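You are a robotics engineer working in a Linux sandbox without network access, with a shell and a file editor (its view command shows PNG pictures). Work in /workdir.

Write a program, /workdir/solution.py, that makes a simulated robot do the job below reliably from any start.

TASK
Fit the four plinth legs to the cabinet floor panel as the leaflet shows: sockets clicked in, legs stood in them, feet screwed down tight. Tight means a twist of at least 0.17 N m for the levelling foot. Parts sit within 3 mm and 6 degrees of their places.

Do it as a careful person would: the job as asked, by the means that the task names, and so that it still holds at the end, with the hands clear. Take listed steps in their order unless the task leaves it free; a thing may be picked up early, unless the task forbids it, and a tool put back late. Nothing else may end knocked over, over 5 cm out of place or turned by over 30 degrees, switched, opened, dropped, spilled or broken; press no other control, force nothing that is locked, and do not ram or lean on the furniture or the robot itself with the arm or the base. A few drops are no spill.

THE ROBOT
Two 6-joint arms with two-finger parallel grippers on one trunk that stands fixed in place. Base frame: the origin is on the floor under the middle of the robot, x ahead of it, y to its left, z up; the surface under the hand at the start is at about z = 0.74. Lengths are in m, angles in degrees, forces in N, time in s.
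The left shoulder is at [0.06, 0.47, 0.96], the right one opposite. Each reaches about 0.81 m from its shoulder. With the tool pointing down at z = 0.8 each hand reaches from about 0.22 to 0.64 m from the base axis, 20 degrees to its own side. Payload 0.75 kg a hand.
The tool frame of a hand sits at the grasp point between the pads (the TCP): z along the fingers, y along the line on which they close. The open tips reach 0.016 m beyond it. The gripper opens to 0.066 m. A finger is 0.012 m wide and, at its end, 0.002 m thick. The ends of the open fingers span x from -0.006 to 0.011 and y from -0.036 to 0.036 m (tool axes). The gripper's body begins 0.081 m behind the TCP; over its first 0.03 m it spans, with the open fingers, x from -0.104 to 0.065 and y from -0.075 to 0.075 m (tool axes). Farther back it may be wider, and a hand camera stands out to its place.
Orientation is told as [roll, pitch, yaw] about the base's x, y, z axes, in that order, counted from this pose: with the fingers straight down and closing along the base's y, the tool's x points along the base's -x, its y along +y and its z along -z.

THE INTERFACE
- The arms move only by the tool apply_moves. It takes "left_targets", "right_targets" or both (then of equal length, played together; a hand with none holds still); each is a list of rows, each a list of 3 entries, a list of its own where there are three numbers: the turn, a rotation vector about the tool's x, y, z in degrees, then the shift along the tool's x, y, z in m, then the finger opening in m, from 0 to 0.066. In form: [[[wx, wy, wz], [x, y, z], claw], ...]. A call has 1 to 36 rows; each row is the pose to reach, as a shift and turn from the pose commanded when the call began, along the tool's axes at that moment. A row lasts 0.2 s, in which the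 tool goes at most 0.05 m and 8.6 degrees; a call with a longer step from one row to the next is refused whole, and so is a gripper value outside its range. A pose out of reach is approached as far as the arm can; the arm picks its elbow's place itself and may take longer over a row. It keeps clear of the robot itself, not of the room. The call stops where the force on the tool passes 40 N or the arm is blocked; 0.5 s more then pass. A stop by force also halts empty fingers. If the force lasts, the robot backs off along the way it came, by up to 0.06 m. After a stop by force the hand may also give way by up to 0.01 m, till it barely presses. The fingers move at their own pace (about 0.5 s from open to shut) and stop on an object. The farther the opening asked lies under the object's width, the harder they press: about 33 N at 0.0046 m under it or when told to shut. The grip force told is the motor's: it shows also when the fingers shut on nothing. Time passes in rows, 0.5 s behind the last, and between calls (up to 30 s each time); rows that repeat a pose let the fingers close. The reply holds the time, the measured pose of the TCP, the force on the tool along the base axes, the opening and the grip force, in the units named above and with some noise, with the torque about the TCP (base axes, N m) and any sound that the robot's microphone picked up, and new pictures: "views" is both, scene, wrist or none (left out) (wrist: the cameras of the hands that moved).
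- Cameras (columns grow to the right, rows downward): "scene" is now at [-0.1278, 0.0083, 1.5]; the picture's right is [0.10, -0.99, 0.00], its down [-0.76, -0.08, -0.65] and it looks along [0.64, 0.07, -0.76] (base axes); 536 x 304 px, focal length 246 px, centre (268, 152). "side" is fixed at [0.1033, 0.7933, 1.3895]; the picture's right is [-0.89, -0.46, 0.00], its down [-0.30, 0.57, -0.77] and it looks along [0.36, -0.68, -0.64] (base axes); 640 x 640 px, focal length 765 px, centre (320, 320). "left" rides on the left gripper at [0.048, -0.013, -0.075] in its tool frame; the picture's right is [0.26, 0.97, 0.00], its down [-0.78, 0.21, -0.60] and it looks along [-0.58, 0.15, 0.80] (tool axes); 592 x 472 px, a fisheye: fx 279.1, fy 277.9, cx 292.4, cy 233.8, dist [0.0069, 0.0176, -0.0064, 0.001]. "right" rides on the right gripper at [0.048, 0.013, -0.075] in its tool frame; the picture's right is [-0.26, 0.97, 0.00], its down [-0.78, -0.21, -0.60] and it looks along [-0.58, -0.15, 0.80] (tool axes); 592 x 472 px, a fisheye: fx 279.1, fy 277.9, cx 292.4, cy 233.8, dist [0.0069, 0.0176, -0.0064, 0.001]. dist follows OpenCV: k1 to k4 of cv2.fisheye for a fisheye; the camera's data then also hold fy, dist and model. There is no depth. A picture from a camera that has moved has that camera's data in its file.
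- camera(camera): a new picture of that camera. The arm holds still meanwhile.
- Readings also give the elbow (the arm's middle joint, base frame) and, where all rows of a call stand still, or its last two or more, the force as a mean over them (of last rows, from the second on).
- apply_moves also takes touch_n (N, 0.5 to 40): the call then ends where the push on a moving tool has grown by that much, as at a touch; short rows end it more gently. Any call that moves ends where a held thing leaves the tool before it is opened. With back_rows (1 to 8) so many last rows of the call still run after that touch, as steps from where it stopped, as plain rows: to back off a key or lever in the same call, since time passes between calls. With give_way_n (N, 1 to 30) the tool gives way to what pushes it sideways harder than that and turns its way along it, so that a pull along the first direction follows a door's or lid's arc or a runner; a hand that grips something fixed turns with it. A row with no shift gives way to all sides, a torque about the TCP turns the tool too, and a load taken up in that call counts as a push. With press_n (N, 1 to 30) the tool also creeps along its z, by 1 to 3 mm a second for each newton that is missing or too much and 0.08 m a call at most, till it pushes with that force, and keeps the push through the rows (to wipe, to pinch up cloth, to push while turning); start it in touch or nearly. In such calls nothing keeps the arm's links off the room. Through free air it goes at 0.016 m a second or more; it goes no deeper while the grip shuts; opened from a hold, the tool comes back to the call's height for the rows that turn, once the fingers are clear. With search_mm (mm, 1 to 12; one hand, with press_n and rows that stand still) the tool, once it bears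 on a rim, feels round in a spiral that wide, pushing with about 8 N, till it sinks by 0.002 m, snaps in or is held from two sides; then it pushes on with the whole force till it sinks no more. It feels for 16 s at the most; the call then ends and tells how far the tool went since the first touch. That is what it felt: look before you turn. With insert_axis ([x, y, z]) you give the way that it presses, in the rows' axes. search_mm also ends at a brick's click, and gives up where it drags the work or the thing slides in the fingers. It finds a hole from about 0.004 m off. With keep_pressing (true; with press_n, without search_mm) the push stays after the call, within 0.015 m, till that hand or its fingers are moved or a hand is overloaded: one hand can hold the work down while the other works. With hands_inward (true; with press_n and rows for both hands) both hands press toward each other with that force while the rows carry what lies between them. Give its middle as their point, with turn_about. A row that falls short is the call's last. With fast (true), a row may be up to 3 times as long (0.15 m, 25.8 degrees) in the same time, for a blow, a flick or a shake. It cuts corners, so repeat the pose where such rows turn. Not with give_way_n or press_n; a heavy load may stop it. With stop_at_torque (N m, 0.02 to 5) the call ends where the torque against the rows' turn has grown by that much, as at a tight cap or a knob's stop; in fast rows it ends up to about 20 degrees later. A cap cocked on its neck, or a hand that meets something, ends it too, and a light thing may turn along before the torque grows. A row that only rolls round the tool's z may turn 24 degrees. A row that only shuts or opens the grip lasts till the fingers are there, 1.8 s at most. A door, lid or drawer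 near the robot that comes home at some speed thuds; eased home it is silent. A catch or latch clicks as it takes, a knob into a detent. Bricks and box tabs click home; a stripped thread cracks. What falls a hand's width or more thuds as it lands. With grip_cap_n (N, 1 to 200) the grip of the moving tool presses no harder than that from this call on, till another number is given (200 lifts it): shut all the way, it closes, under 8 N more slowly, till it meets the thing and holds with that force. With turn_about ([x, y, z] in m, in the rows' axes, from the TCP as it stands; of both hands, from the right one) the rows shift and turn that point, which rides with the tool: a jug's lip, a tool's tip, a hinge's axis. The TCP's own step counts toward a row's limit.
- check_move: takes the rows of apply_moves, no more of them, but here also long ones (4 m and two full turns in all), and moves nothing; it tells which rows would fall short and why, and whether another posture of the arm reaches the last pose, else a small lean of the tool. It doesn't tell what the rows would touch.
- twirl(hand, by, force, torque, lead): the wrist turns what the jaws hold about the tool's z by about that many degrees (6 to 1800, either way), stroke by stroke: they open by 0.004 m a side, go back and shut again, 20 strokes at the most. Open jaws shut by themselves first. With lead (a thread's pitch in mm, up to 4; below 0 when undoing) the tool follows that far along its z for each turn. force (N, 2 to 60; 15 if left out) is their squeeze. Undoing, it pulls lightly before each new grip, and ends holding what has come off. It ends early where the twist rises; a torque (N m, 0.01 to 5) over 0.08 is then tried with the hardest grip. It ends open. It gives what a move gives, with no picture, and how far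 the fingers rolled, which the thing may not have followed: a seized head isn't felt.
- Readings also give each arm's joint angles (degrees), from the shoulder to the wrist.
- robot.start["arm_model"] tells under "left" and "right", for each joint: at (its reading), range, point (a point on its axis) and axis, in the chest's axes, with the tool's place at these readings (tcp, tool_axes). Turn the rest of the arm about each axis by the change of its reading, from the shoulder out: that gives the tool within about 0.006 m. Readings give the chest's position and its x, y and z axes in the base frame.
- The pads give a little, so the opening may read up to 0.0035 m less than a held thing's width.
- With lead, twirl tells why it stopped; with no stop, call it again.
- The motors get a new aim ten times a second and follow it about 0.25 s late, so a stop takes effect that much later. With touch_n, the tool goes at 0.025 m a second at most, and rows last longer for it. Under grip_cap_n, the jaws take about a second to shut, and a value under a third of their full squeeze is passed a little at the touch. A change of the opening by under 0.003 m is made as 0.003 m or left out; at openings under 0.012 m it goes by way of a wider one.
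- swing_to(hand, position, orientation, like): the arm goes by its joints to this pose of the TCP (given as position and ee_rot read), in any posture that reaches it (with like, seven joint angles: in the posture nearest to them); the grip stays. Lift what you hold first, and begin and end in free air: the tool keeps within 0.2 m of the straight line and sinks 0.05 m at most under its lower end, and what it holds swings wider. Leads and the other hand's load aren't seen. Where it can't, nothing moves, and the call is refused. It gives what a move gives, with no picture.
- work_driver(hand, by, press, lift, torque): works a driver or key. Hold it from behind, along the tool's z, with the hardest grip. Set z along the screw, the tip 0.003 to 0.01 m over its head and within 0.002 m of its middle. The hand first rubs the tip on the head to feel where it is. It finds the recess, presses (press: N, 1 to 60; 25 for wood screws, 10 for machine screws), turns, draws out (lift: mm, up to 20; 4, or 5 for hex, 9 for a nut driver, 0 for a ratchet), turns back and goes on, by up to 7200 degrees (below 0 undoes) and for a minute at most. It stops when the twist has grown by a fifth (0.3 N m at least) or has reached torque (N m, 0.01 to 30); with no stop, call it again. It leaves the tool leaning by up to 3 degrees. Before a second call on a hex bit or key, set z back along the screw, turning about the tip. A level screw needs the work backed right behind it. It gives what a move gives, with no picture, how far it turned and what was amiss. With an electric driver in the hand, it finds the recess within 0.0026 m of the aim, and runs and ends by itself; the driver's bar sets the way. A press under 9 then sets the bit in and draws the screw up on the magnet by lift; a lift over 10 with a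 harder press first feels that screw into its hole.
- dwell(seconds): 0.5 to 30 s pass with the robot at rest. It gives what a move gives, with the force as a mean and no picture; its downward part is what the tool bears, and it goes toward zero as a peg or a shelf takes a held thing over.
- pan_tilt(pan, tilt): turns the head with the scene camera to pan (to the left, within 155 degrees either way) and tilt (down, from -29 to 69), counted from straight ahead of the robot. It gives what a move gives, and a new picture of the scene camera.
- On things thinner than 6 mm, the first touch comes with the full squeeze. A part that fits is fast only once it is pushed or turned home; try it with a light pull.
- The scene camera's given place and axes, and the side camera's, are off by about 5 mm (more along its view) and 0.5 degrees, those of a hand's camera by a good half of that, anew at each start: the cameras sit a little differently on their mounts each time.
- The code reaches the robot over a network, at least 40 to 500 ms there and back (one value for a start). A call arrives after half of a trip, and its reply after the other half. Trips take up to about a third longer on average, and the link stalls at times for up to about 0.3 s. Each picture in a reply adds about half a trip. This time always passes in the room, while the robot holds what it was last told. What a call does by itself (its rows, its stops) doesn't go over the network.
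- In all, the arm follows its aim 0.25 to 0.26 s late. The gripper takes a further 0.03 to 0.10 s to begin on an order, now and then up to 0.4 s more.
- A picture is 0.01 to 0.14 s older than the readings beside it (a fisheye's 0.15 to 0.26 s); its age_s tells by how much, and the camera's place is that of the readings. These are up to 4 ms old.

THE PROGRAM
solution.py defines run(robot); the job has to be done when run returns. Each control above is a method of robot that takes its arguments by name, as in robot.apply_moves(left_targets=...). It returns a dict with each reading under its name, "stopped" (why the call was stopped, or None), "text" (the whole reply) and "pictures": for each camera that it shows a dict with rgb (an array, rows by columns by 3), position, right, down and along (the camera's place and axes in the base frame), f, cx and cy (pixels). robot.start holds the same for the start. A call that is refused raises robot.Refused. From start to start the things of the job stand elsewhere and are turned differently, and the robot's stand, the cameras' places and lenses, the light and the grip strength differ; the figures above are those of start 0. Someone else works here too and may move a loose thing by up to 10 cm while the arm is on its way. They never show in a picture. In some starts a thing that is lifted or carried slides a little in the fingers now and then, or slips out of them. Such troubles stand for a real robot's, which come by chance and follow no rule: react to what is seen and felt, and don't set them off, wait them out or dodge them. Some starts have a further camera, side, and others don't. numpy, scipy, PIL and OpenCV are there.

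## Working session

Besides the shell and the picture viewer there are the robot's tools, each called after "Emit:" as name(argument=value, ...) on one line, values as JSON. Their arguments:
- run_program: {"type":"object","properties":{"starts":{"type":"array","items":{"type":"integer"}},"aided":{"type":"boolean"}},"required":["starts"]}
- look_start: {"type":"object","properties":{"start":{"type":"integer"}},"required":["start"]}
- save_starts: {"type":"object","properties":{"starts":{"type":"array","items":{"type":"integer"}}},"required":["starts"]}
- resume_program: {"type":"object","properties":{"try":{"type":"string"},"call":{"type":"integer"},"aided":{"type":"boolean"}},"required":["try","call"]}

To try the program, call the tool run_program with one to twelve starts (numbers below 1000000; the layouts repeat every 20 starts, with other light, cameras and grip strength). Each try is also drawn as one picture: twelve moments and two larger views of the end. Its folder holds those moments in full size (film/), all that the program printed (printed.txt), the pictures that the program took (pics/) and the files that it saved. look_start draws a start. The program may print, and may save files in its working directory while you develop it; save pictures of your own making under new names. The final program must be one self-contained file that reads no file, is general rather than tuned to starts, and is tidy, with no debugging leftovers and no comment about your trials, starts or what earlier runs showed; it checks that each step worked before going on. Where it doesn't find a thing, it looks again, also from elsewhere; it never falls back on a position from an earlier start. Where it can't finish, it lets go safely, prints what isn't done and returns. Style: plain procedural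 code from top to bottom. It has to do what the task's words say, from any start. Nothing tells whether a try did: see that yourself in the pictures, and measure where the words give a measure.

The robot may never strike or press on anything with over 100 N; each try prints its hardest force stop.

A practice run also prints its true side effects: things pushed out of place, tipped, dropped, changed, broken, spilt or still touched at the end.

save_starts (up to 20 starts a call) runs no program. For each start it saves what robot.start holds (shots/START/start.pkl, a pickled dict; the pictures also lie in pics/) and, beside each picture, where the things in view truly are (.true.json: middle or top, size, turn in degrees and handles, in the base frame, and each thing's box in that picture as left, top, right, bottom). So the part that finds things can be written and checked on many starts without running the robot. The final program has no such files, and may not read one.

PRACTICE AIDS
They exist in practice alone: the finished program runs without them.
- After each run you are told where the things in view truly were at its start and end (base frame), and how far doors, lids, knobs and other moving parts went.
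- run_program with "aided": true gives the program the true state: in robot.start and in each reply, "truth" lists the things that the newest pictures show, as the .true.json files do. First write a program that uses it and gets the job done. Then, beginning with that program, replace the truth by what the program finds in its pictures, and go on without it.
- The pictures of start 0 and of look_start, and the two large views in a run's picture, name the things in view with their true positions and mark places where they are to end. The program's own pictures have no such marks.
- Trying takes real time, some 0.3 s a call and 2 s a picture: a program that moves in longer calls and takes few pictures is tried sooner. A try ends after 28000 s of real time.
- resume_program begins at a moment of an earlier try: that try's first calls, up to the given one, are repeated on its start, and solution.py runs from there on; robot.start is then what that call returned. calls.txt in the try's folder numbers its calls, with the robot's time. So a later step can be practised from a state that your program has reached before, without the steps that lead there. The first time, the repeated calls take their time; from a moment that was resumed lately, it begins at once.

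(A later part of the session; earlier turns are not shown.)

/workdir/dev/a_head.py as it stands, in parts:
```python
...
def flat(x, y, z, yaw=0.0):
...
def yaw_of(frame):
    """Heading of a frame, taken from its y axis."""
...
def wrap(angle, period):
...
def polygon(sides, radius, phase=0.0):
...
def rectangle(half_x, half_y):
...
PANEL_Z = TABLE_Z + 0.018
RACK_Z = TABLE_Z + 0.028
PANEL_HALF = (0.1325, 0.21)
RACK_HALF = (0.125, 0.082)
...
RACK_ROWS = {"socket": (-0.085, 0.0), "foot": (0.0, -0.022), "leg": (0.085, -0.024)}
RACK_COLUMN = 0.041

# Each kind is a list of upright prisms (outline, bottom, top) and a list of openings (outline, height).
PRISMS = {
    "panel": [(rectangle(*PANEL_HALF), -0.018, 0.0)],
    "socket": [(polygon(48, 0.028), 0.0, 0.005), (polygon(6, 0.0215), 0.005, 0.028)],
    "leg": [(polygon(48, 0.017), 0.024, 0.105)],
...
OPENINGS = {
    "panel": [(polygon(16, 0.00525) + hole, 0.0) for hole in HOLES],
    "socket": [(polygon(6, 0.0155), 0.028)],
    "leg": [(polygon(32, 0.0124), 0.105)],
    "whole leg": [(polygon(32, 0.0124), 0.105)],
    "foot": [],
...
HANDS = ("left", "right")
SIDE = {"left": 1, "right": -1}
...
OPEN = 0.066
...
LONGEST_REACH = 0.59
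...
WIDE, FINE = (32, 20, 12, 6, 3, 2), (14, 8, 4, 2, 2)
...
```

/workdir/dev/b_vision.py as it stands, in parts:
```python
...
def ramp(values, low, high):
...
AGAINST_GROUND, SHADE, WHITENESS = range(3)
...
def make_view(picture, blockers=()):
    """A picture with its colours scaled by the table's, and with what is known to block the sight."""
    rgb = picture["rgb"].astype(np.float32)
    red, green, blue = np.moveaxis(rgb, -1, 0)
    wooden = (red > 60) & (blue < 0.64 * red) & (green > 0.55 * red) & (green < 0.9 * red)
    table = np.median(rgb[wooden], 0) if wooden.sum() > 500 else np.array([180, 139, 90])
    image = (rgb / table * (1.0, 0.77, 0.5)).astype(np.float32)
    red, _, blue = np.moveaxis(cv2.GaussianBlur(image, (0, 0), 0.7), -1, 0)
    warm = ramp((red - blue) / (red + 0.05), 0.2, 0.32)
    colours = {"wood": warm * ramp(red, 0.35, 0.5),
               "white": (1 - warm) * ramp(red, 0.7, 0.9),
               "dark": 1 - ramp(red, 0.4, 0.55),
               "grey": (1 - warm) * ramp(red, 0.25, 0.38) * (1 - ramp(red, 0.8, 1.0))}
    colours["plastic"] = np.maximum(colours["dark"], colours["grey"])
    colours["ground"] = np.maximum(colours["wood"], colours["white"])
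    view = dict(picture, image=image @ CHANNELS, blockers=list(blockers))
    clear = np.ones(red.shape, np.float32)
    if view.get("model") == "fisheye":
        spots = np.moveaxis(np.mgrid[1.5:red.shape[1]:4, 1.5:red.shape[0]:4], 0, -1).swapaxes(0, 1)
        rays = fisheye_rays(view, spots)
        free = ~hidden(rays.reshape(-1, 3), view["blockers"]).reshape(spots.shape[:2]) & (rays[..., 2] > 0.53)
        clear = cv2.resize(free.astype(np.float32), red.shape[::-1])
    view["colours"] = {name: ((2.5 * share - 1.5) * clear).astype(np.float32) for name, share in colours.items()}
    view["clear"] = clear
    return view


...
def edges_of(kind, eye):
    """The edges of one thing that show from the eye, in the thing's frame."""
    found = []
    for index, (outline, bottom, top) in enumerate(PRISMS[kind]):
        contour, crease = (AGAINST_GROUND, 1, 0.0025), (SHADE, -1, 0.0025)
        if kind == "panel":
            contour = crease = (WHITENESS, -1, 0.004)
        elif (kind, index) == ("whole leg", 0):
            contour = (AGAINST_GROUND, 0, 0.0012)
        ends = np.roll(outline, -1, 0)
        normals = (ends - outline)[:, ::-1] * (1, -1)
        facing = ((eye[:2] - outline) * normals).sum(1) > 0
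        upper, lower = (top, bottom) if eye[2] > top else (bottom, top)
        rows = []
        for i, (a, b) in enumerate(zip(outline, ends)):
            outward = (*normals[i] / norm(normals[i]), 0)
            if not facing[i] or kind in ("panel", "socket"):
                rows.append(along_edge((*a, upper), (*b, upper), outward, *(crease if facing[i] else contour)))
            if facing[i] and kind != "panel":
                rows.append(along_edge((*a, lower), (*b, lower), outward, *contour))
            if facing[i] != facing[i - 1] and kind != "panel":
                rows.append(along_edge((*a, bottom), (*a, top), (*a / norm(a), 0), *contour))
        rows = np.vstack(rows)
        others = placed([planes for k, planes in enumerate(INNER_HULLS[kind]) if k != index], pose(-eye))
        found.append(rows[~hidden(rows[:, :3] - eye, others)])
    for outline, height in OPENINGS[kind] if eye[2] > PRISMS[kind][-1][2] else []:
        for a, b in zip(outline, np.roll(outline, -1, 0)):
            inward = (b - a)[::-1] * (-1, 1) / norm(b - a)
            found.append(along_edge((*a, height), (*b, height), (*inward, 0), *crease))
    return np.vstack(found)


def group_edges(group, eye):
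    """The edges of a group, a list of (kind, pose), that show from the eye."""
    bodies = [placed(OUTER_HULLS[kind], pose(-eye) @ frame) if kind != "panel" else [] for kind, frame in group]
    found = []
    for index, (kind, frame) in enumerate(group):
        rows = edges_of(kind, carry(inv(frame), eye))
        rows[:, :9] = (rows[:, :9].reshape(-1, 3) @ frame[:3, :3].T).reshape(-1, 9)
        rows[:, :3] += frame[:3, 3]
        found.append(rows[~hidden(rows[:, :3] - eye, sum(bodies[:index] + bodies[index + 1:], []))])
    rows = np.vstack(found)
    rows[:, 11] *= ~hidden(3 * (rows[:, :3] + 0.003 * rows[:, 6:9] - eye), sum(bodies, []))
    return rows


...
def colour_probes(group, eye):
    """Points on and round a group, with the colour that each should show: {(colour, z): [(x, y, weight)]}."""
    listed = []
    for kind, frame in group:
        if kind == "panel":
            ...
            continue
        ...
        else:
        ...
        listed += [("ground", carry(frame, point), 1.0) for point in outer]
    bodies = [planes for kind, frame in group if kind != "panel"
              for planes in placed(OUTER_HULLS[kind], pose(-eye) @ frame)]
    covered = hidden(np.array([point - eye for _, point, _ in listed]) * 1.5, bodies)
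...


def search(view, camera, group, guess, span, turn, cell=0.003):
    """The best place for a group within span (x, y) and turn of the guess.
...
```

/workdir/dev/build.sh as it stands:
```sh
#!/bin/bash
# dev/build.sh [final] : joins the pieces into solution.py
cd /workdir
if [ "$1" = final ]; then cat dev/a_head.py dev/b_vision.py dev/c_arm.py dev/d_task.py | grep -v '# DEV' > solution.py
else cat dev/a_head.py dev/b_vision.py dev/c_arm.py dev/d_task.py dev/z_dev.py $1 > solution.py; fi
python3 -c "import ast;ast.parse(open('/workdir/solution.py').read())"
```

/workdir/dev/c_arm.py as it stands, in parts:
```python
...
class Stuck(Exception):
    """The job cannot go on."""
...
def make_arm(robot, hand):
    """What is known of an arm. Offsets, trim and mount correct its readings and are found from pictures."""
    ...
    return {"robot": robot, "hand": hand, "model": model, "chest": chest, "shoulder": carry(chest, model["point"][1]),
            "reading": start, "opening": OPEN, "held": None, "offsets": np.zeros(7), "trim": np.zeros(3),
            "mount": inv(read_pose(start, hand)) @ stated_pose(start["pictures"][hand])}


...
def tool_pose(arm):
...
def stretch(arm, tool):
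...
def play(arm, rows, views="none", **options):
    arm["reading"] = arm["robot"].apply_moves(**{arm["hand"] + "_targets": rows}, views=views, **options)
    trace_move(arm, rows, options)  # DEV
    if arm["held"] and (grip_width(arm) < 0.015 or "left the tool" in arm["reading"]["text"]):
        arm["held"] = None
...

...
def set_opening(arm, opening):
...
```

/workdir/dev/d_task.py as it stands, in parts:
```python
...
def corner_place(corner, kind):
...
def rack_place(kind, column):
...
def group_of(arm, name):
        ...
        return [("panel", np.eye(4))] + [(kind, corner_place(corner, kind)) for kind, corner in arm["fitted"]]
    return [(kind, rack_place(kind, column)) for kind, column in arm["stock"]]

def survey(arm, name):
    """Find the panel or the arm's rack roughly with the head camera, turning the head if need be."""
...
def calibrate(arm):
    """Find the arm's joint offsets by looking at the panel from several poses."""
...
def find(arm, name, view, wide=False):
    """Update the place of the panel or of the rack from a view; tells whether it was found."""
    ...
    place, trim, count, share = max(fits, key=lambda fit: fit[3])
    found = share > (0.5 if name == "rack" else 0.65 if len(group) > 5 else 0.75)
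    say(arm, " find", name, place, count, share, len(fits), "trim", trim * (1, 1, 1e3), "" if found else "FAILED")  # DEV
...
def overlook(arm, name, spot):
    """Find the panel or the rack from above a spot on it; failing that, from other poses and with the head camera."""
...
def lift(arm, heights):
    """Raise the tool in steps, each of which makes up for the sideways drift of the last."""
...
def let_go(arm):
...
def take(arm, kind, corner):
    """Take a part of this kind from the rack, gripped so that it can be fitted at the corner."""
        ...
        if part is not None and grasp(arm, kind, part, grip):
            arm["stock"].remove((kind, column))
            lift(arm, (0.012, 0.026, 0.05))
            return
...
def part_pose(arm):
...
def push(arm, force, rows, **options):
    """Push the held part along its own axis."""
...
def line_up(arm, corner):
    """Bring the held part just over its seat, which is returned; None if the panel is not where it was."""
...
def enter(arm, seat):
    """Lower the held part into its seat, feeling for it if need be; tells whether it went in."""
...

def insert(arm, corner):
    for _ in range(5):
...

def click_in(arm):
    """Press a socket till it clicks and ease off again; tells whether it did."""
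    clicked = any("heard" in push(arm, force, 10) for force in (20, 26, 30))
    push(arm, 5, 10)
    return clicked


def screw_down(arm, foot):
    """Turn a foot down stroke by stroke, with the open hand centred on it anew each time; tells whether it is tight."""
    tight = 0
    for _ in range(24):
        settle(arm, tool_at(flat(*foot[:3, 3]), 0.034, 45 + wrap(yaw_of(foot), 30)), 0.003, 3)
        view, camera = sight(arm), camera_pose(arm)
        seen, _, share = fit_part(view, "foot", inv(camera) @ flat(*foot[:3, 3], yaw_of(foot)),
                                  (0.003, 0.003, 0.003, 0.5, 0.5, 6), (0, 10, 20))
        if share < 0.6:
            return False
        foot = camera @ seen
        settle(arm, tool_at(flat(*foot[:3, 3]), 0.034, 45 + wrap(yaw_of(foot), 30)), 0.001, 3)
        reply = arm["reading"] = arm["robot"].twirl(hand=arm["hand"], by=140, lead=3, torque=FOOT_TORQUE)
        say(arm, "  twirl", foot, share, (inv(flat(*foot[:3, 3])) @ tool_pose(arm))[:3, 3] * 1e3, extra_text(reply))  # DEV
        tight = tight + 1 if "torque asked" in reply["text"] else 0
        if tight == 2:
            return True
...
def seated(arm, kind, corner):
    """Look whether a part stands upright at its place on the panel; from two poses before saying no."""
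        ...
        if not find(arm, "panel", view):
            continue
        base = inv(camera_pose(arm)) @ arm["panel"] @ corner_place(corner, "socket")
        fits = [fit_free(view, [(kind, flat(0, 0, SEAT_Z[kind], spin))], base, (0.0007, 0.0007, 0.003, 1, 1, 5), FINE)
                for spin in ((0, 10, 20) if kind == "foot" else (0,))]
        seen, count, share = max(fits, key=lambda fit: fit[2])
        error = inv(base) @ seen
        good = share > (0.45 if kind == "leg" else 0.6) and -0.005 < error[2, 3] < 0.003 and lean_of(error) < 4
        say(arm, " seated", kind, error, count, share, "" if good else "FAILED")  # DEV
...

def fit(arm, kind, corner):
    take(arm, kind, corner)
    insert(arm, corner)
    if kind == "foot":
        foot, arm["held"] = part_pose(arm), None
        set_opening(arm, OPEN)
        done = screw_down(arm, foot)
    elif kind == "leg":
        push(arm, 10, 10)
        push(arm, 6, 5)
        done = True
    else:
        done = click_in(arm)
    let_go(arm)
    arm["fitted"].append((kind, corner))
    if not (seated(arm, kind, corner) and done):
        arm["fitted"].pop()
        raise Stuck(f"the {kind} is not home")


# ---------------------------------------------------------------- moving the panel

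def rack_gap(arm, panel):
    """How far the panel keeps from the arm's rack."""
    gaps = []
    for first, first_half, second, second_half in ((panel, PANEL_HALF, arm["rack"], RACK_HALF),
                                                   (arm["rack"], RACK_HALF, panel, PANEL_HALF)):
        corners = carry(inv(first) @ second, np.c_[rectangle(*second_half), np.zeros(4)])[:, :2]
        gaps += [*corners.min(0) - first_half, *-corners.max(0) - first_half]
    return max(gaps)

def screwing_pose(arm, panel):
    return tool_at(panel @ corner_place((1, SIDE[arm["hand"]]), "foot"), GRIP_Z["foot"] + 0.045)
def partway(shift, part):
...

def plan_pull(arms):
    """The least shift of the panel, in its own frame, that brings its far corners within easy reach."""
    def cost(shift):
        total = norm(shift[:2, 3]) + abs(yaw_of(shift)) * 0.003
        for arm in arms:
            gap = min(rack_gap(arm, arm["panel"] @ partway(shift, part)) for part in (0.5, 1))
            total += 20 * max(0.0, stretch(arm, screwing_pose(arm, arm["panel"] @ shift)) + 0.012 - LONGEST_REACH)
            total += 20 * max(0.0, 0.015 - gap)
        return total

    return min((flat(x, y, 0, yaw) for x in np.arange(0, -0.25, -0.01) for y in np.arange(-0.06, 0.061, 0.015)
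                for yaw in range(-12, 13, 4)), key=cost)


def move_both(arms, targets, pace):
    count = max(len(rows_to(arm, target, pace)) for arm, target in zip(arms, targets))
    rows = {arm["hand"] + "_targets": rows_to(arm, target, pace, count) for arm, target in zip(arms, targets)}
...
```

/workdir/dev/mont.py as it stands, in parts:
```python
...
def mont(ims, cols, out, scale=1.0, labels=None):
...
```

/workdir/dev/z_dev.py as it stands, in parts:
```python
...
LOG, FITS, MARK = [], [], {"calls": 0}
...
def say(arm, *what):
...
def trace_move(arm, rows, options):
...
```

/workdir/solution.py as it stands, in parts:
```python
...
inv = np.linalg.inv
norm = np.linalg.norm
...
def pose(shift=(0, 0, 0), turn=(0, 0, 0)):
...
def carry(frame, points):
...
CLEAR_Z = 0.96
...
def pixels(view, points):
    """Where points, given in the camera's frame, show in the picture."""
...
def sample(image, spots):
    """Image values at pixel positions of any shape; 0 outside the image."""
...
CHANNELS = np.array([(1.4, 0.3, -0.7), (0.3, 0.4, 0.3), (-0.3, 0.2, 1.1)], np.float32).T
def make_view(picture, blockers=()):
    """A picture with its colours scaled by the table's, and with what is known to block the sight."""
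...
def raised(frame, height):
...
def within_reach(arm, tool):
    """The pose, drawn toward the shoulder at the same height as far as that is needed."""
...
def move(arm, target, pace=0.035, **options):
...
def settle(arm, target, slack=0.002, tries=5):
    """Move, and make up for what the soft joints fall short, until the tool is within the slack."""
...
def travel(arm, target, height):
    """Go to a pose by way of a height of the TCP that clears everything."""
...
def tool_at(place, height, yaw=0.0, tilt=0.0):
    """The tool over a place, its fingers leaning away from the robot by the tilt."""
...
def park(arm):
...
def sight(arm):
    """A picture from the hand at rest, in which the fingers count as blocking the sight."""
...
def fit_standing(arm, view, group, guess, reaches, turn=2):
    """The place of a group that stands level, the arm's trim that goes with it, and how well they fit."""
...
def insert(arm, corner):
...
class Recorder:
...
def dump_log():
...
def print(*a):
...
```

```bash
cd /workdir; cat > tmp/rect.py <<'E'
import sys,glob,pickle,cv2,numpy as np
sys.path.insert(0,'/workdir'); sys.path.insert(0,'/workdir/dev')
from solution import *
from mont import mont
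ims=[];lab=[]
fs=[f for f in sorted(glob.glob('/workdir/tmp/views/*rack.pkl'))]
D=[pickle.load(open(f,'rb')) for f in fs]
sel=[(f,d) for f,d in zip(fs,D) if d['ok'] and len(d['group'])<=2 and norm(d['after'][:2,3]-d['truth']['centre'][:2])<0.02]
for f,d in sel[::2][:8]:
    v=make_view(d['pic'])
    g=np.moveaxis(np.mgrid[-0.15:0.15:0.001,-0.11:0.11:0.001,0:1],0,-1)[:,:,0]
    sp=pixels(v,carry(inv(d['cam'])@d['after'],g))
    im=sample(v['rgb'],sp); ims.append(np.ascontiguousarray(im[...,::-1])); lab.append(f[-21:-9])
    rgb=v['rgb'].astype(np.float32); image=v['image']@inv(CHANNELS.astype(float)).astype(np.float32)
    r=sample(image,sp)
    print(f[-21:-9],d['truth']['size'],'rack',np.median(r[40:260,100:120].reshape(-1,3),0),'table',np.median(r[2:12,60:160].reshape(-1,3),0),'foot',np.median(r[140:160,(141 if d['group'][0][1][1,3]>0 else 59):][:,:20].reshape(-1,3),0),'holes',np.median(r[60:70,64:74].reshape(-1,3),0),np.median(r[230:240,64:74].reshape(-1,3),0))
mont(ims,4,'/workdir/tmp/m.png',1.5,lab)
E
python3 tmp/rect.py
```

```text
start21_0417 [0.164, 0.25, 0.028] rack [1.17 0.95 0.69] table [1.06 0.84 0.58] foot [0.41 0.4  0.39] holes [0.71 0.58 0.44] [0.54 0.42 0.29]
start21_0609 [0.164, 0.25, 0.028] rack [1.13 0.91 0.65] table [1.19 0.97 0.71] foot [0.37 0.36 0.35] holes [1.25 1.03 0.77] [1.08 0.87 0.61]
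start22_0452 [0.164, 0.25, 0.028] rack [1.17 0.95 0.69] table [0. 0. 0.] foot [0.36 0.36 0.36] holes [0.61 0.5  0.38] [0.5  0.4  0.27]
start24_0539 [0.164, 0.25, 0.028] rack [1.3  1.08 0.79] table [0. 0. 0.] foot [0.42 0.41 0.4 ] holes [0.71 0.58 0.43] [0.51 0.4  0.27]
start26_0537 [0.164, 0.25, 0.028] rack [1.32 1.12 0.85] table [1.06 0.84 0.59] foot [0.39 0.39 0.4 ] holes [0.64 0.53 0.4 ] [0.46 0.37 0.25]
start27_0441 [0.164, 0.25, 0.028] rack [1.11 0.9  0.64] table [1.08 0.83 0.56] foot [0.35 0.35 0.34] holes [0.77 0.64 0.48] [0.46 0.37 0.24]
start28_0419 [0.164, 0.25, 0.028] rack [1.16 0.95 0.67] table [0.99 0.78 0.52] foot [0.37 0.37 0.36] holes [0.57 0.47 0.35] [0.46 0.37 0.25]
start28_0612 [0.164, 0.25, 0.028] rack [1.17 0.95 0.67] table [1.   0.78 0.52] foot [0.35 0.35 0.34] holes [0.54 0.44 0.32] [0.41 0.33 0.23]
```

View /workdir/tmp/m.png

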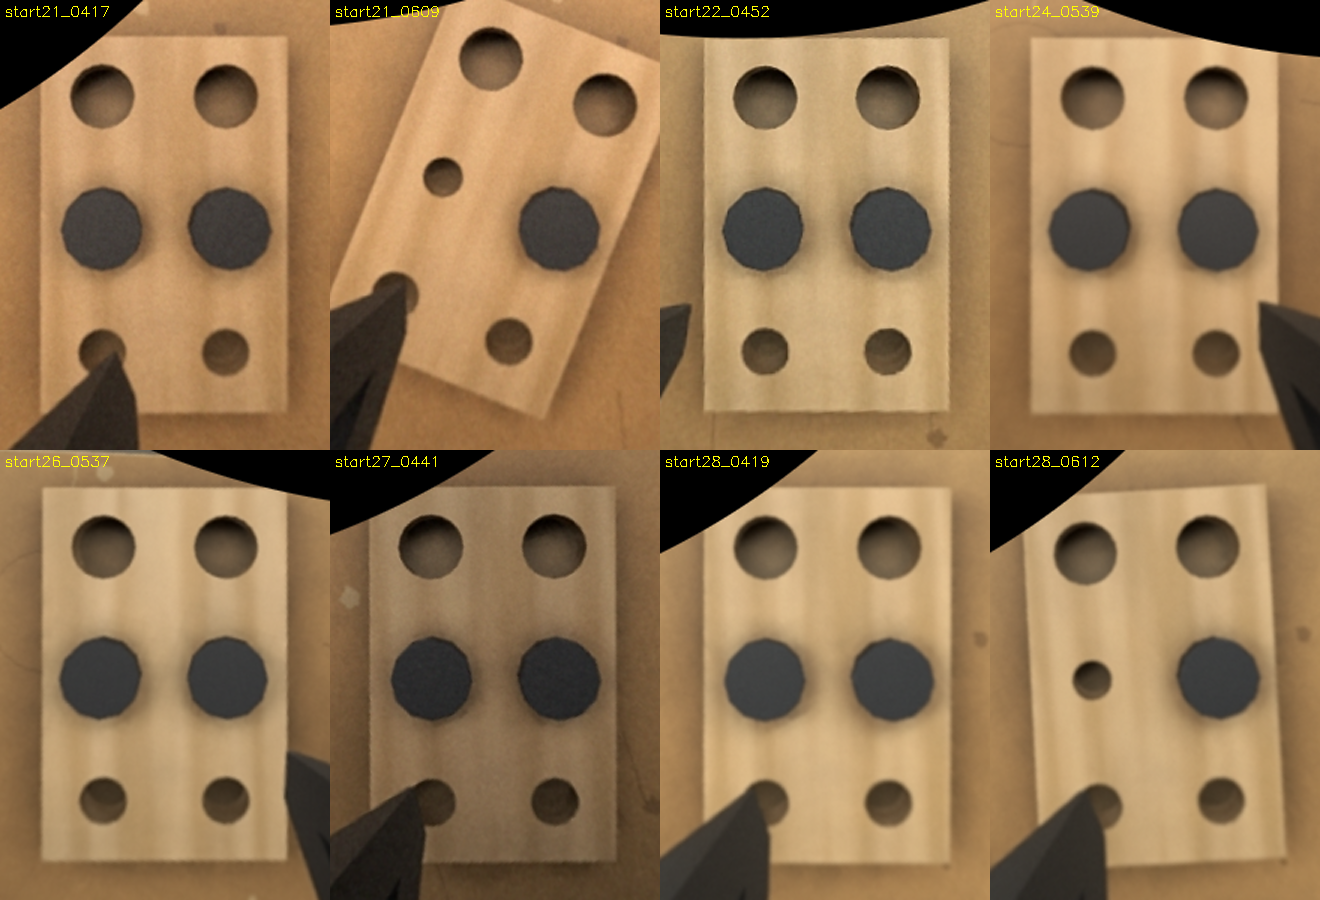

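```bash
cd /workdir; cp -r dev tmp/dev_033; python3 - <<'E'
import re
def sub(f,a,b,n=1):
    s=open(f).read(); assert s.count(a)>=1,(f,a); assert n is None or s.count(a)==n,(f,a,s.count(a)); open(f,'w').write(s.replace(a,b))
sub('dev/a_head.py','''RACK_COLUMN = 0.041
''','''RACK_COLUMN = 0.041
RACK_HOLES = [((RACK_ROWS[kind][0], column * RACK_COLUMN), radius) for column in (-1, 1)
              for kind, radius in (("socket", 0.021), ("foot", 0.013), ("leg", 0.0155))]
BOARDS = ("panel", "rack")
''')
sub('dev/a_head.py','''    "socket": [(polygon(48, 0.028)''','''    "rack": [(rectangle(*RACK_HALF), -0.028, 0.0)],
    "socket": [(polygon(48, 0.028)''')
sub('dev/a_head.py','''    "socket": [(polygon(6, 0.0155), 0.028)],''','''    "rack": [(polygon(24, radius) + middle, 0.0) for middle, radius in RACK_HOLES],
    "socket": [(polygon(6, 0.0155), 0.028)],''')
f='dev/b_vision.py'
sub(f,'''    colours = {"wood": warm * ramp(red, 0.35, 0.5),
               "white": (1 - warm) * ramp(red, 0.7, 0.9),
               "dark": 1 - ramp(red, 0.4, 0.55),
               "grey": (1 - warm) * ramp(red, 0.25, 0.38) * (1 - ramp(red, 0.8, 1.0))}
    colours["plastic"] = np.maximum(colours["dark"], colours["grey"])
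    colours["ground"] = np.maximum(colours["wood"], colours["white"])
''','''    colours = {"wood": warm * ramp(red, 0.35, 0.5),
               "lit wood": warm * ramp(red, 0.7, 0.95),
               "dim wood": warm * (1 - ramp(red, 0.7, 0.95)),
               "white": (1 - warm) * ramp(red, 0.7, 0.9),
               "dark": np.maximum(1 - ramp(red, 0.3, 0.45), (1 - warm) * (1 - ramp(red, 0.55, 0.7))),
               "grey": (1 - warm) * ramp(red, 0.25, 0.38) * (1 - ramp(red, 0.8, 1.0))}
    colours["plastic"] = np.maximum(colours["dark"], colours["grey"])
    colours["ground"] = colours["wood"] + colours["white"]
''')
sub(f,'''        contour, crease = (AGAINST_GROUND, 1, 0.0025), (SHADE, -1, 0.0025)
        if kind == "panel":
            contour = crease = (WHITENESS, -1, 0.004)
''','''        contour, crease = (AGAINST_GROUND, 1, 0.0025), (SHADE, -1, 0.0025)
        if kind in BOARDS:
            contour = crease = (WHITENESS if kind == "panel" else SHADE, -1, 0.004)
''')
sub(f,'''if not facing[i] or kind in ("panel", "socket"):''','''if not facing[i] or kind in (*BOARDS, "socket"):''')
sub(f,'''and kind != "panel":''','''and kind not in BOARDS:''',2)
sub(f,'''    for outline, height in OPENINGS[kind] if eye''','''    rim = (AGAINST_GROUND, -1, 0.004) if kind == "rack" else crease
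    for outline, height in OPENINGS[kind] if eye''')
sub(f,'''(*inward, 0), *crease))''','''(*inward, 0), *rim))''')
sub(f,'''if kind != "panel" else [] for''','''if kind not in BOARDS else [] for''')
sub(f,'''            continue
        if kind == "leg":''','''            continue
        if kind == "rack":
            for middle, radius in RACK_HOLES:
                for colour, ring in (("dim wood", polygon(5, radius * 0.55)), ("lit wood", polygon(6, radius + 0.008))):
                    listed += [(colour, carry(frame, (x, y, 0.0)), 1.0) for x, y in ring + middle]
            continue
        if kind == "leg":''')
sub(f,'''for kind, frame in group if kind != "panel"
''','''for kind, frame in group if kind not in BOARDS
''')
sub('dev/d_task.py','''    return [(kind, rack_place(kind, column)) for kind, column in arm["stock"]]''','''    return [("rack", np.eye(4))] + [(kind, rack_place(kind, column)) for kind, column in arm["stock"]]''')
E
dev/build.sh; cat > tmp/t_rack.py <<'E'
import sys,glob,pickle,cv2,numpy as np,time
sys.path.insert(0,'/workdir')
import solution as S
from solution import *
rng=np.random.default_rng(int(sys.argv[1]))
S.say=lambda *a:None
res=[]
for f in sorted(glob.glob('/workdir/tmp/views/*rack.pkl'))[int(sys.argv[1])::2]:
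    d=pickle.load(open(f,'rb')); t=d['truth']
    true=flat(*t['centre'][:2],RACK_Z,wrap(t['yaw']+90,180))
    arm=dict(d['arm']); v=make_view(d['pic'],d['pic']['blockers'])
    group=[("rack",np.eye(4))]+d['group']
    a=rng.uniform(0,6.28); guess=flat(0.09*np.cos(a),0.09*np.sin(a),0)@true@flat(0,0,0,rng.uniform(-15,15))
    t0=time.time()
    place,score,seen=search(v,d['cam'],group,guess,(0.13,0.13),25)
    fits=[fit_standing(arm,v,group,place,FINE)]
    p,trim,count,share=fits[0]
    e=inv(true)@p
    res.append((len(d['group']),score,share,norm(e[:2,3])*1e3,abs(yaw_of(e)),time.time()-t0))
    if score<0.45 or share<0.8 or res[-1][3]>15 or res[-1][4]>3: print(f[-21:-9],np.array(res[-1]),count,round(seen,2))
res=np.array(res)
for n in range(1,7): r=res[res[:,0]==n]; print(n,len(r),np.median(r,0) if len(r) else '')
E
python3 tmp/t_rack.py 0 > tmp/o0 & python3 tmp/t_rack.py 1 > tmp/o1; wait; cat tmp/o0 tmp/o1
```

```text
start22_0049 [ 6.    0.89  0.96 19.11  1.59  0.19] 468 1.0
start22_0175 [ 5.    0.88  0.97 17.68  1.48  0.16] 436 1.0
start22_0261 [ 4.    0.89  0.94 17.82  1.57  0.13] 376 0.98
start22_0371 [ 3.    0.91  1.   18.17  1.53  0.1 ] 309 0.97
start22_0452 [ 2.    0.99  1.   18.13  0.77  0.08] 236 1.0
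start22_0648 [ 1.    0.99  1.   18.44  1.41  0.08] 190 1.0
1 5 [1.   0.98 1.   9.24 1.28 0.08]
2 11 [2.   0.91 1.   6.91 0.57 0.08]
3 8 [3.   0.87 0.96 8.36 0.59 0.11]
4 8 [4.   0.84 0.95 8.92 0.75 0.13]
5 8 [5.   0.88 0.97 9.36 0.71 0.17]
6 12 [6.   0.86 0.96 9.26 0.53 0.19]
start24_0052 [ 6.    0.85  0.99 19.52  1.55  0.24] 424 0.96
start24_0183 [ 5.    0.89  0.99 18.8   1.47  0.27] 444 1.0
start24_0265 [ 4.    0.85  0.94 20.42  1.54  0.12] 367 0.95
start24_0366 [ 3.    0.9   0.99 20.69  0.72  0.12] 308 0.96
start24_0447 [ 2.    0.97  1.   19.21  1.56  0.21] 236 1.0
start27_0441 [ 2.    0.94  1.   16.61  0.64  0.08] 227 0.97
1 4 [1.   0.93 1.   5.21 0.48 0.07]
2 12 [2.   0.94 1.   6.29 0.46 0.08]
3 8 [3.   0.85 0.98 5.87 0.38 0.11]
4 8 [4.   0.85 0.96 6.48 0.34 0.13]
5 8 [5.   0.84 0.97 5.68 0.3  0.16]
6 11 [6.   0.83 0.97 6.58 0.39 0.19]
```

```bash
cd /workdir; cat > tmp/sub.py <<'E'
def sub(f,a,b,n=1):
    s=open(f).read(); assert s.count(a)>=1,(f,a); assert n is None or s.count(a)==n,(f,a,s.count(a)); open(f,'w').write(s.replace(a,b))
def between(f,a,b,new):
    s=open(f).read(); i=s.index(a); j=s.index(b,i) if b else len(s); open(f,'w').write(s[:i]+new+s[j:])
E
python3 - <<'E'
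import sys; sys.path.insert(0,'tmp')
from sub import *
f='dev/c_arm.py'
sub(f,'''"reading": start, "opening": OPEN, "held": None, "offsets"''','''"reading": start, "opening": OPEN, "held": None, "sounds": "", "offsets"''')
sub(f,'''    trace_move(arm, rows, options)  # DEV
''','''    arm["sounds"] += arm["reading"].get("heard") or ""
    trace_move(arm, rows, options)  # DEV
''')
f='dev/d_task.py'
sub(f,'''share > (0.5 if name == "rack" else 0.65 if len(group) > 5 else 0.75)''','''share > (0.65 if len(group) > 5 else 0.75)''')
sub(f,'''            arm["stock"].remove((kind, column))
''','''            arm["slot"] = kind, column
            arm["stock"].remove(arm["slot"])
''')
between(f,'def insert(','def screw_down','''def click_in(arm):
    """Press a socket till it clicks and ease off again; tells whether it did."""
    for force in (20, 26, 30, 34):
        if "snap" not in arm["sounds"]:
            push(arm, force, 10)
    push(arm, 5, 10)
    return "snap" in arm["sounds"]


def insert(arm, corner):
    kind, arm["sounds"] = arm["held"][0], ""
    for _ in range(5):
        seat = line_up(arm, corner)
        if seat is None:
            overlook(arm, "panel", (-0.08, corner[1] * 0.12, 0))
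        elif enter(arm, seat) and (kind != "socket" or click_in(arm)):
            return
        else:
            lift(arm, (0.01, 0.02, 0.035))
    raise Stuck(f"the {kind} does not go in")


''')
between(f,'def fit(arm','# ---------------------------------------------------------------- moving the panel','''def fit(arm, kind, corner):
    for _ in range(4):
        try:
            take(arm, kind, corner)
            insert(arm, corner)
            break
        except Dropped:
            say(arm, "DROPPED", kind, tool_pose(arm))  # DEV
            let_go(arm)
            say_parts(kind)  # DEV
            arm["stock"].append(arm["slot"])
    else:
        raise Stuck(f"the {kind} keeps slipping out of the fingers")
    done = True
    if kind == "foot":
        foot, arm["held"] = part_pose(arm), None
        set_opening(arm, OPEN)
        done = screw_down(arm, foot)
    elif kind == "leg":
        push(arm, 10, 10)
        push(arm, 6, 5)
    let_go(arm)
    arm["fitted"].append((kind, corner))
    if not (seated(arm, kind, corner) and done):
        arm["fitted"].pop()
        raise Stuck(f"the {kind} is not home")


''')
between(f,'def plan_pull','def move_both','''def plan_pull(arms):
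    """The least shift of the panel, in its own frame, that sets it askew with its far corners within easy reach."""
    def cost(shift):
        yaw = yaw_of(arms[0]["panel"] @ shift)
        total = norm(shift[:2, 3]) + abs(yaw_of(shift)) * 0.003 + 0.04 * max(0.0, min(yaw - ASKEW[0], ASKEW[1] - yaw))
        for arm in arms:
            gap = min(rack_gap(arm, arm["panel"] @ partway(shift, part)) for part in (0.5, 1))
            total += 20 * max(0.0, stretch(arm, screwing_pose(arm, arm["panel"] @ shift)) + 0.012 - LONGEST_REACH)
            total += 20 * max(0.0, 0.015 - gap)
        return total

    return min((flat(x, y, 0, yaw) for x in np.arange(0, -0.22, -0.01) for y in np.arange(-0.06, 0.061, 0.01)
                for yaw in range(-18, 19, 2)), key=cost)


''')
open('dev/a_head.py','a').write('ASKEW = (-13, 10)\n')
open('dev/z_dev.py','a').write('''

def say_parts(kind):
    for t in MARK.get("truth", []):
        if kind in t["name"].replace("leg socket", "socket"):
            say(None, "   truth", t["name"], t["centre"], t["yaw"], t["tilt"])
''')
E
dev/build.sh; cat > tmp/t_plan.py <<'E'
import sys,glob,pickle,json,time,numpy as np
sys.path.insert(0,'/workdir')
from solution import *
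for s in range(20):
    T=[]
    for f in glob.glob(f'/workdir/shots/{s}/pics/*.true.json'):
        t=json.load(open(f)); T+=t if isinstance(t,list) else t['things']
    P=lambda t,z:flat(*t['centre'][:2],z,wrap(t['yaw']+90,180))
    panel=P([t for t in T if 'panel' in t['name']][0],PANEL_Z)
    class R: start=pickle.load(open(f'/workdir/shots/{s}/start.pkl','rb'))
    arms=[make_arm(R,h) for h in HANDS]
    for a in arms:
        side=SIDE[a['hand']]
        r=[t for t in T if 'rack' in t['name'] and t['centre'][1]*side>0]
        if r: a['rack']=P(r[0],RACK_Z)
        else:
            ft=[t for t in T if 'foot' in t['name'] and t['centre'][1]*side>0]
            c=np.mean(np.unique([t['centre'] for t in ft],axis=0),0); a['rack']=flat(c[0],c[1],RACK_Z,wrap(ft[0]['yaw']+90,180))
        a['panel']=panel
    t0=time.time(); sh=plan_pull(arms); end=panel@sh
    home=flat(*panel[:3,3],yaw_of(end))
    print(s,f'yaw {yaw_of(panel):.0f}->{yaw_of(end):.0f} shift',(end[:2,3]-panel[:2,3])*1e3,'x',round(end[0,3],3),'gaps0',[round(rack_gap(a,panel)*1e3) for a in arms],'end',[round(rack_gap(a,end)*1e3) for a in arms],'home',[round(rack_gap(a,home)*1e3) for a in arms],'str',[round(stretch(a,screwing_pose(a,end))*1e3) for a in arms],round(time.time()-t0,1))
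E
python3 tmp/t_plan.py
```

```text
0 yaw 9->11 shift [-143.46  -53.1 ] x 0.386 gaps0 [31, 50] end [92, 26] home [28, 50] str [510, 577] 2.6
1 yaw 9->11 shift [-100.82  -66.59] x 0.404 gaps0 [21, 80] end [111, 40] home [17, 84] str [538, 578] 2.6
2 yaw -2->-14 shift [-89.95   3.14] x 0.416 gaps0 [43, 51] end [41, 49] home [22, 67] str [578, 561] 2.8
3 yaw -4->-14 shift [-49.18  13.46] x 0.414 gaps0 [45, 67] end [21, 75] home [28, 55] str [575, 561] 3.5
4 yaw -5->-13 shift [-69.73   6.1 ] x 0.411 gaps0 [36, 62] end [35, 51] home [25, 47] str [574, 556] 3.4
5 yaw -6->-14 shift [-76.43  38.2 ] x 0.424 gaps0 [64, 69] end [43, 85] home [61, 54] str [575, 578] 2.9
6 yaw -11->-13 shift [-49.08   9.54] x 0.419 gaps0 [59, 67] end [59, 72] home [57, 63] str [573, 571] 2.6
7 yaw -2->-14 shift [-108.54   43.81] x 0.421 gaps0 [77, 58] end [83, 76] home [100, 36] str [574, 576] 2.6
8 yaw -8->-14 shift [-56.63  28.16] x 0.423 gaps0 [46, 62] end [35, 79] home [48, 52] str [577, 575] 2.6
9 yaw 1->-13 shift [-50.34  19.12] x 0.422 gaps0 [54, 67] end [26, 75] home [33, 60] str [578, 570] 2.5
10 yaw -2->-14 shift [-49.97   1.74] x 0.417 gaps0 [33, 69] end [33, 50] home [22, 46] str [577, 563] 3.0
11 yaw -5->-13 shift [-111.32  -10.34] x 0.415 gaps0 [28, 65] end [21, 41] home [16, 52] str [577, 558] 3.1
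12 yaw 5->11 shift [-67.12 -35.99] x 0.404 gaps0 [36, 33] end [61, 17] home [37, 39] str [538, 578] 3.3
13 yaw -3->-13 shift [-118.79   26.25] x 0.423 gaps0 [32, 24] end [32, 54] home [30, 5] str [577, 573] 2.8
14 yaw 8->10 shift [-148.54  -20.88] x 0.358 gaps0 [54, 31] end [72, 19] home [49, 28] str [474, 574] 2.6
15 yaw 8->10 shift [-114.66  -46.41] x 0.386 gaps0 [53, 65] end [100, 23] home [50, 62] str [514, 574] 2.4
16 yaw 2->-14 shift [-119.58  -14.18] x 0.414 gaps0 [43, 59] end [20, 59] home [20, 30] str [576, 561] 2.4
17 yaw -3->-13 shift [-109.85    5.76] x 0.422 gaps0 [30, 37] end [16, 38] home [15, 18] str [576, 573] 2.2
18 yaw 1->-13 shift [-59.99  -1.05] x 0.419 gaps0 [28, 56] end [49, 59] home [35, 73] str [572, 572] 2.2
19 yaw -2->-14 shift [-59.27  22.08] x 0.419 gaps0 [70, 50] end [63, 53] home [71, 45] str [576, 568] 2.7
```

```bash
cd /workdir; python3 - <<'E'
import sys; sys.path.insert(0,'tmp')
from sub import *
f='dev/d_task.py'
between(f,'def rack_gap','def screwing_pose','''def outline_of(frame, half):
    return carry(frame, np.c_[rectangle(*half), np.zeros(4)])[:, :2]


def rack_gap(arm, panel):
    """How far the panel keeps from the arm's rack."""
    gaps = []
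    for first, first_half, second, second_half in ((panel, PANEL_HALF, arm["rack"], RACK_HALF),
                                                   (arm["rack"], RACK_HALF, panel, PANEL_HALF)):
        corners = outline_of(inv(first) @ second, second_half)
        gaps += [*corners.min(0) - first_half, *-corners.max(0) - first_half]
    return max(gaps)


''')
between(f,'def plan_pull','def move_both','''def plan_pull(arms):
    """The least shift of the panel, in its own frame, that sets it askew with its far corners within easy reach."""
    def cost(shift):
        end = arms[0]["panel"] @ shift
        total = norm(shift[:2, 3]) + abs(yaw_of(shift)) * 0.003
        total += 0.04 * max(0.0, min(yaw_of(end) - ASKEW[0], ASKEW[1] - yaw_of(end)))
        total += 5 * max(0.0, NEAREST_X - outline_of(end, PANEL_HALF)[:, 0].min())
        for arm in arms:
            gap = min(rack_gap(arm, arm["panel"] @ partway(shift, part)) for part in (0.5, 1))
            total += 20 * max(0.0, stretch(arm, screwing_pose(arm, arm["panel"] @ shift)) + 0.012 - LONGEST_REACH)
            total += 20 * max(0.0, 0.015 - gap)
        return total

    return min((flat(x, y, 0, yaw) for x in np.arange(0, -0.22, -0.01) for y in np.arange(-0.07, 0.071, 0.01)
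                for yaw in range(-24, 13, 2)), key=cost)


''')
sub('dev/a_head.py','ASKEW = (-13, 10)\n','ASKEW = (-12, 8)\nNEAREST_X = 0.24\n')
E
dev/build.sh; python3 tmp/t_plan.py
```

```text
0 yaw 9->-13 shift [-111.77    2.55] x 0.417 gaps0 [31, 50] end [62, 41] home [40, 31] str [574, 567] 2.9
1 yaw 9->9 shift [-89.38 -74.9 ] x 0.416 gaps0 [21, 80] end [114, 25] home [21, 80] str [557, 577] 3.0
2 yaw -2->-12 shift [-89.95   3.14] x 0.416 gaps0 [43, 51] end [42, 50] home [26, 66] str [572, 566] 2.8
3 yaw -4->-12 shift [-39.2   12.77] x 0.424 gaps0 [45, 67] end [23, 75] home [29, 57] str [577, 573] 2.5
4 yaw -5->-13 shift [-58.9   15.19] x 0.422 gaps0 [36, 62] end [24, 61] home [25, 47] str [579, 569] 2.5
5 yaw -6->-12 shift [-78.52  18.31] x 0.421 gaps0 [64, 69] end [61, 68] home [62, 58] str [577, 569] 2.6
6 yaw -11->-13 shift [-49.08   9.54] x 0.419 gaps0 [59, 67] end [59, 72] home [57, 63] str [573, 571] 2.8
7 yaw -2->-12 shift [-109.24   23.83] x 0.421 gaps0 [77, 58] end [99, 59] home [97, 39] str [577, 568] 3.0
8 yaw -8->-12 shift [-58.02  18.25] x 0.422 gaps0 [46, 62] end [42, 72] home [48, 55] str [575, 573] 3.0
9 yaw 1->-13 shift [-50.34  19.12] x 0.422 gaps0 [54, 67] end [26, 75] home [33, 60] str [578, 570] 3.2
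10 yaw -2->-12 shift [-49.97   1.74] x 0.417 gaps0 [33, 69] end [33, 52] home [25, 51] str [571, 569] 3.3
11 yaw -5->-13 shift [-111.32  -10.34] x 0.415 gaps0 [28, 65] end [21, 41] home [16, 52] str [577, 558] 3.2
12 yaw 5->9 shift [-67.99 -26.02] x 0.403 gaps0 [36, 33] end [54, 22] home [39, 37] str [537, 577] 3.1
13 yaw -3->-13 shift [-118.79   26.25] x 0.423 gaps0 [32, 24] end [32, 54] home [30, 5] str [577, 573] 3.6
14 yaw 8->-12 shift [-90.52  -2.62] x 0.416 gaps0 [54, 31] end [55, 30] home [49, 41] str [573, 566] 3.0
15 yaw 8->8 shift [-103.36  -54.92] x 0.398 gaps0 [53, 65] end [111, 15] home [53, 65] str [533, 572] 3.0
16 yaw 2->-12 shift [-109.58  -13.83] x 0.424 gaps0 [43, 59] end [22, 55] home [22, 34] str [578, 574] 3.2
17 yaw -3->-13 shift [-109.85    5.76] x 0.422 gaps0 [30, 37] end [16, 38] home [15, 18] str [576, 573] 3.5
18 yaw 1->-13 shift [-59.99  -1.05] x 0.419 gaps0 [28, 56] end [49, 59] home [35, 73] str [572, 572] 3.1
19 yaw -2->-12 shift [-59.61  12.09] x 0.418 gaps0 [70, 50] end [74, 47] home [73, 48] str [575, 567] 3.0
```

```bash
cd /workdir; python3 - <<'E'
import sys; sys.path.insert(0,'tmp')
from sub import *
f='dev/d_task.py'
between(f,'def pull_panel',None,'''def hover_hook(arm, hook):
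    """Bring the shut fingers just over a near socket."""
    for _ in range(3):
        overlook(arm, "panel", hook[:3, 3])
        settle(arm, within_reach(arm, raised(arm["panel"] @ hook, 0.05)), 0.005)
        if find(arm, "panel", sight(arm)):
            set_opening(arm, 0.0)
            settle(arm, raised(arm["panel"] @ hook, 0.02), 0.002)
            return
    raise Stuck("the panel is not to be found")


def pull_panel(arms):
    """Draw the panel nearer, with the shut fingers of each hand in a near socket."""
    hooks = [tool_at(corner_place((-1, SIDE[arm["hand"]]), "socket"), 0.034) @ pose((-0.003, 0, 0)) for arm in arms]
    for arm, hook in zip(arms, hooks):
        hover_hook(arm, hook)
        settle(arm, arm["panel"] @ hook, 0.003, 3)
    shift = plan_pull(arms)
    say(None, "pull", shift)  # DEV
    steps = 3 + int((norm(shift[:3, 3]) + abs(yaw_of(shift)) * 0.003) / 0.015)
    for part in (*np.linspace(0, 1, steps)[1:], 1.0):
        move_both(arms, [arm["panel"] @ partway(shift, part) @ hook for arm, hook in zip(arms, hooks)], 0.006)
    ends = [pose((0.004, 0, 0)) @ tool_pose(arm) for arm in arms]
    for height in (0.004, 0.01, 0.02, 0.07):
        move_both(arms, [raised(end, height) for end in ends], 0.02)
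    for arm in arms:
        arm["panel"] = arm["panel"] @ shift
        set_opening(arm, OPEN)
        if not seated(arm, "socket", (-1, SIDE[arm["hand"]])):
            raise Stuck("a socket came loose")
        say(arm, " stretch", stretch(arm, screwing_pose(arm, arm["panel"])) * 1e3, "gap", rack_gap(arm, arm["panel"]) * 1e3)  # DEV
        park(arm)


def plan_push(arms):
    """The shift of the panel, in its own frame, that brings its middle nearest to where it was at first."""
    home = (inv(arms[0]["panel"]) @ arms[0]["home"])[:2, 3]

    def cost(shift):
        gap = min(rack_gap(arm, arm["panel"] @ partway(shift, part)) for arm in arms for part in (0.5, 1))
        return norm(shift[:2, 3] - home) + 5 * max(0.0, 0.015 - gap)

    return min((flat(x, x * slope, 0) for x in np.arange(0, 0.22, 0.005) for slope in np.linspace(-0.6, 0.6, 13)), key=cost)


def push_panel_back(arms):
    """Undo the pull, with the open fingers of the first hand against the panel's near edge."""
    arm, other = arms
    overlook(arm, "panel", (-0.1, 0.05, 0))
    for _ in range(3):
        shift, before = plan_push(arms), arm["panel"]
        say(arm, "push back", shift)  # DEV
        if shift[0, 3] < 0.02:
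            return
        pusher = tool_at(flat(-PANEL_HALF[0] - 0.006, -PANEL_HALF[0] * shift[1, 3] / shift[0, 3], 0), 0.004)
        start = before @ flat(-0.014, 0, 0) @ pusher
        travel(arm, raised(start, 0.04), CLEAR_Z)
        settle(arm, start, 0.002)
        if tool_pose(arm)[2, 3] > start[2, 3] + 0.005:
            return
        for part in (*np.linspace(0, 1, 3 + int(shift[0, 3] / 0.015))[1:], 1.0):
            if move(arm, before @ partway(shift, part) @ pusher, 0.006)["stopped"]:
                break
        arm["panel"] = before @ shift
        move(arm, pose((-0.02, 0, 0.01)) @ tool_pose(arm))
        overlook(arm, "panel", (-0.1, 0.05, 0))
        other["panel"] = other["panel"] @ inv(before) @ arm["panel"]


# ---------------------------------------------------------------- the job

def run(robot):
    robot = Recorder(robot)  # DEV
    fitted = []
    arms = [dict(make_arm(robot, hand), fitted=fitted, stock=[(kind, column) for kind in RACK_ROWS for column in (-1, 1)])
            for hand in HANDS]
    try:
        for arm in arms:
            park(arm)
        for arm in arms:
            survey(arm, "rack")
            calibrate(arm)
            arm["home"] = arm["panel"]
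            park(arm)
        for kind, row in (("socket", -1), ("socket", 1), ("leg", 1), ("leg", -1), ("foot", 1), ("foot", -1)):
            if (kind, row) == ("socket", 1):
                pull_panel(arms)
            for arm in arms:
                fit(arm, kind, (row, SIDE[arm["hand"]]))
                park(arm)
        push_panel_back(arms)
        park(arms[0])
        print("Done: four legs are fitted.")
    except (Stuck, robot.Refused) as trouble:
        print("Not done:", trouble, MARK["calls"], len(fitted))
        for arm in arms:  # DEV
            arm["held"] = None  # DEV
            sight(arm)  # DEV
    finally:  # DEV
        dump_log()  # DEV
''')
E
dev/build.sh; python3 -c "import solution"; python3 -m pyflakes solution.py 2>/dev/null | head
```

```text
(no output)
```

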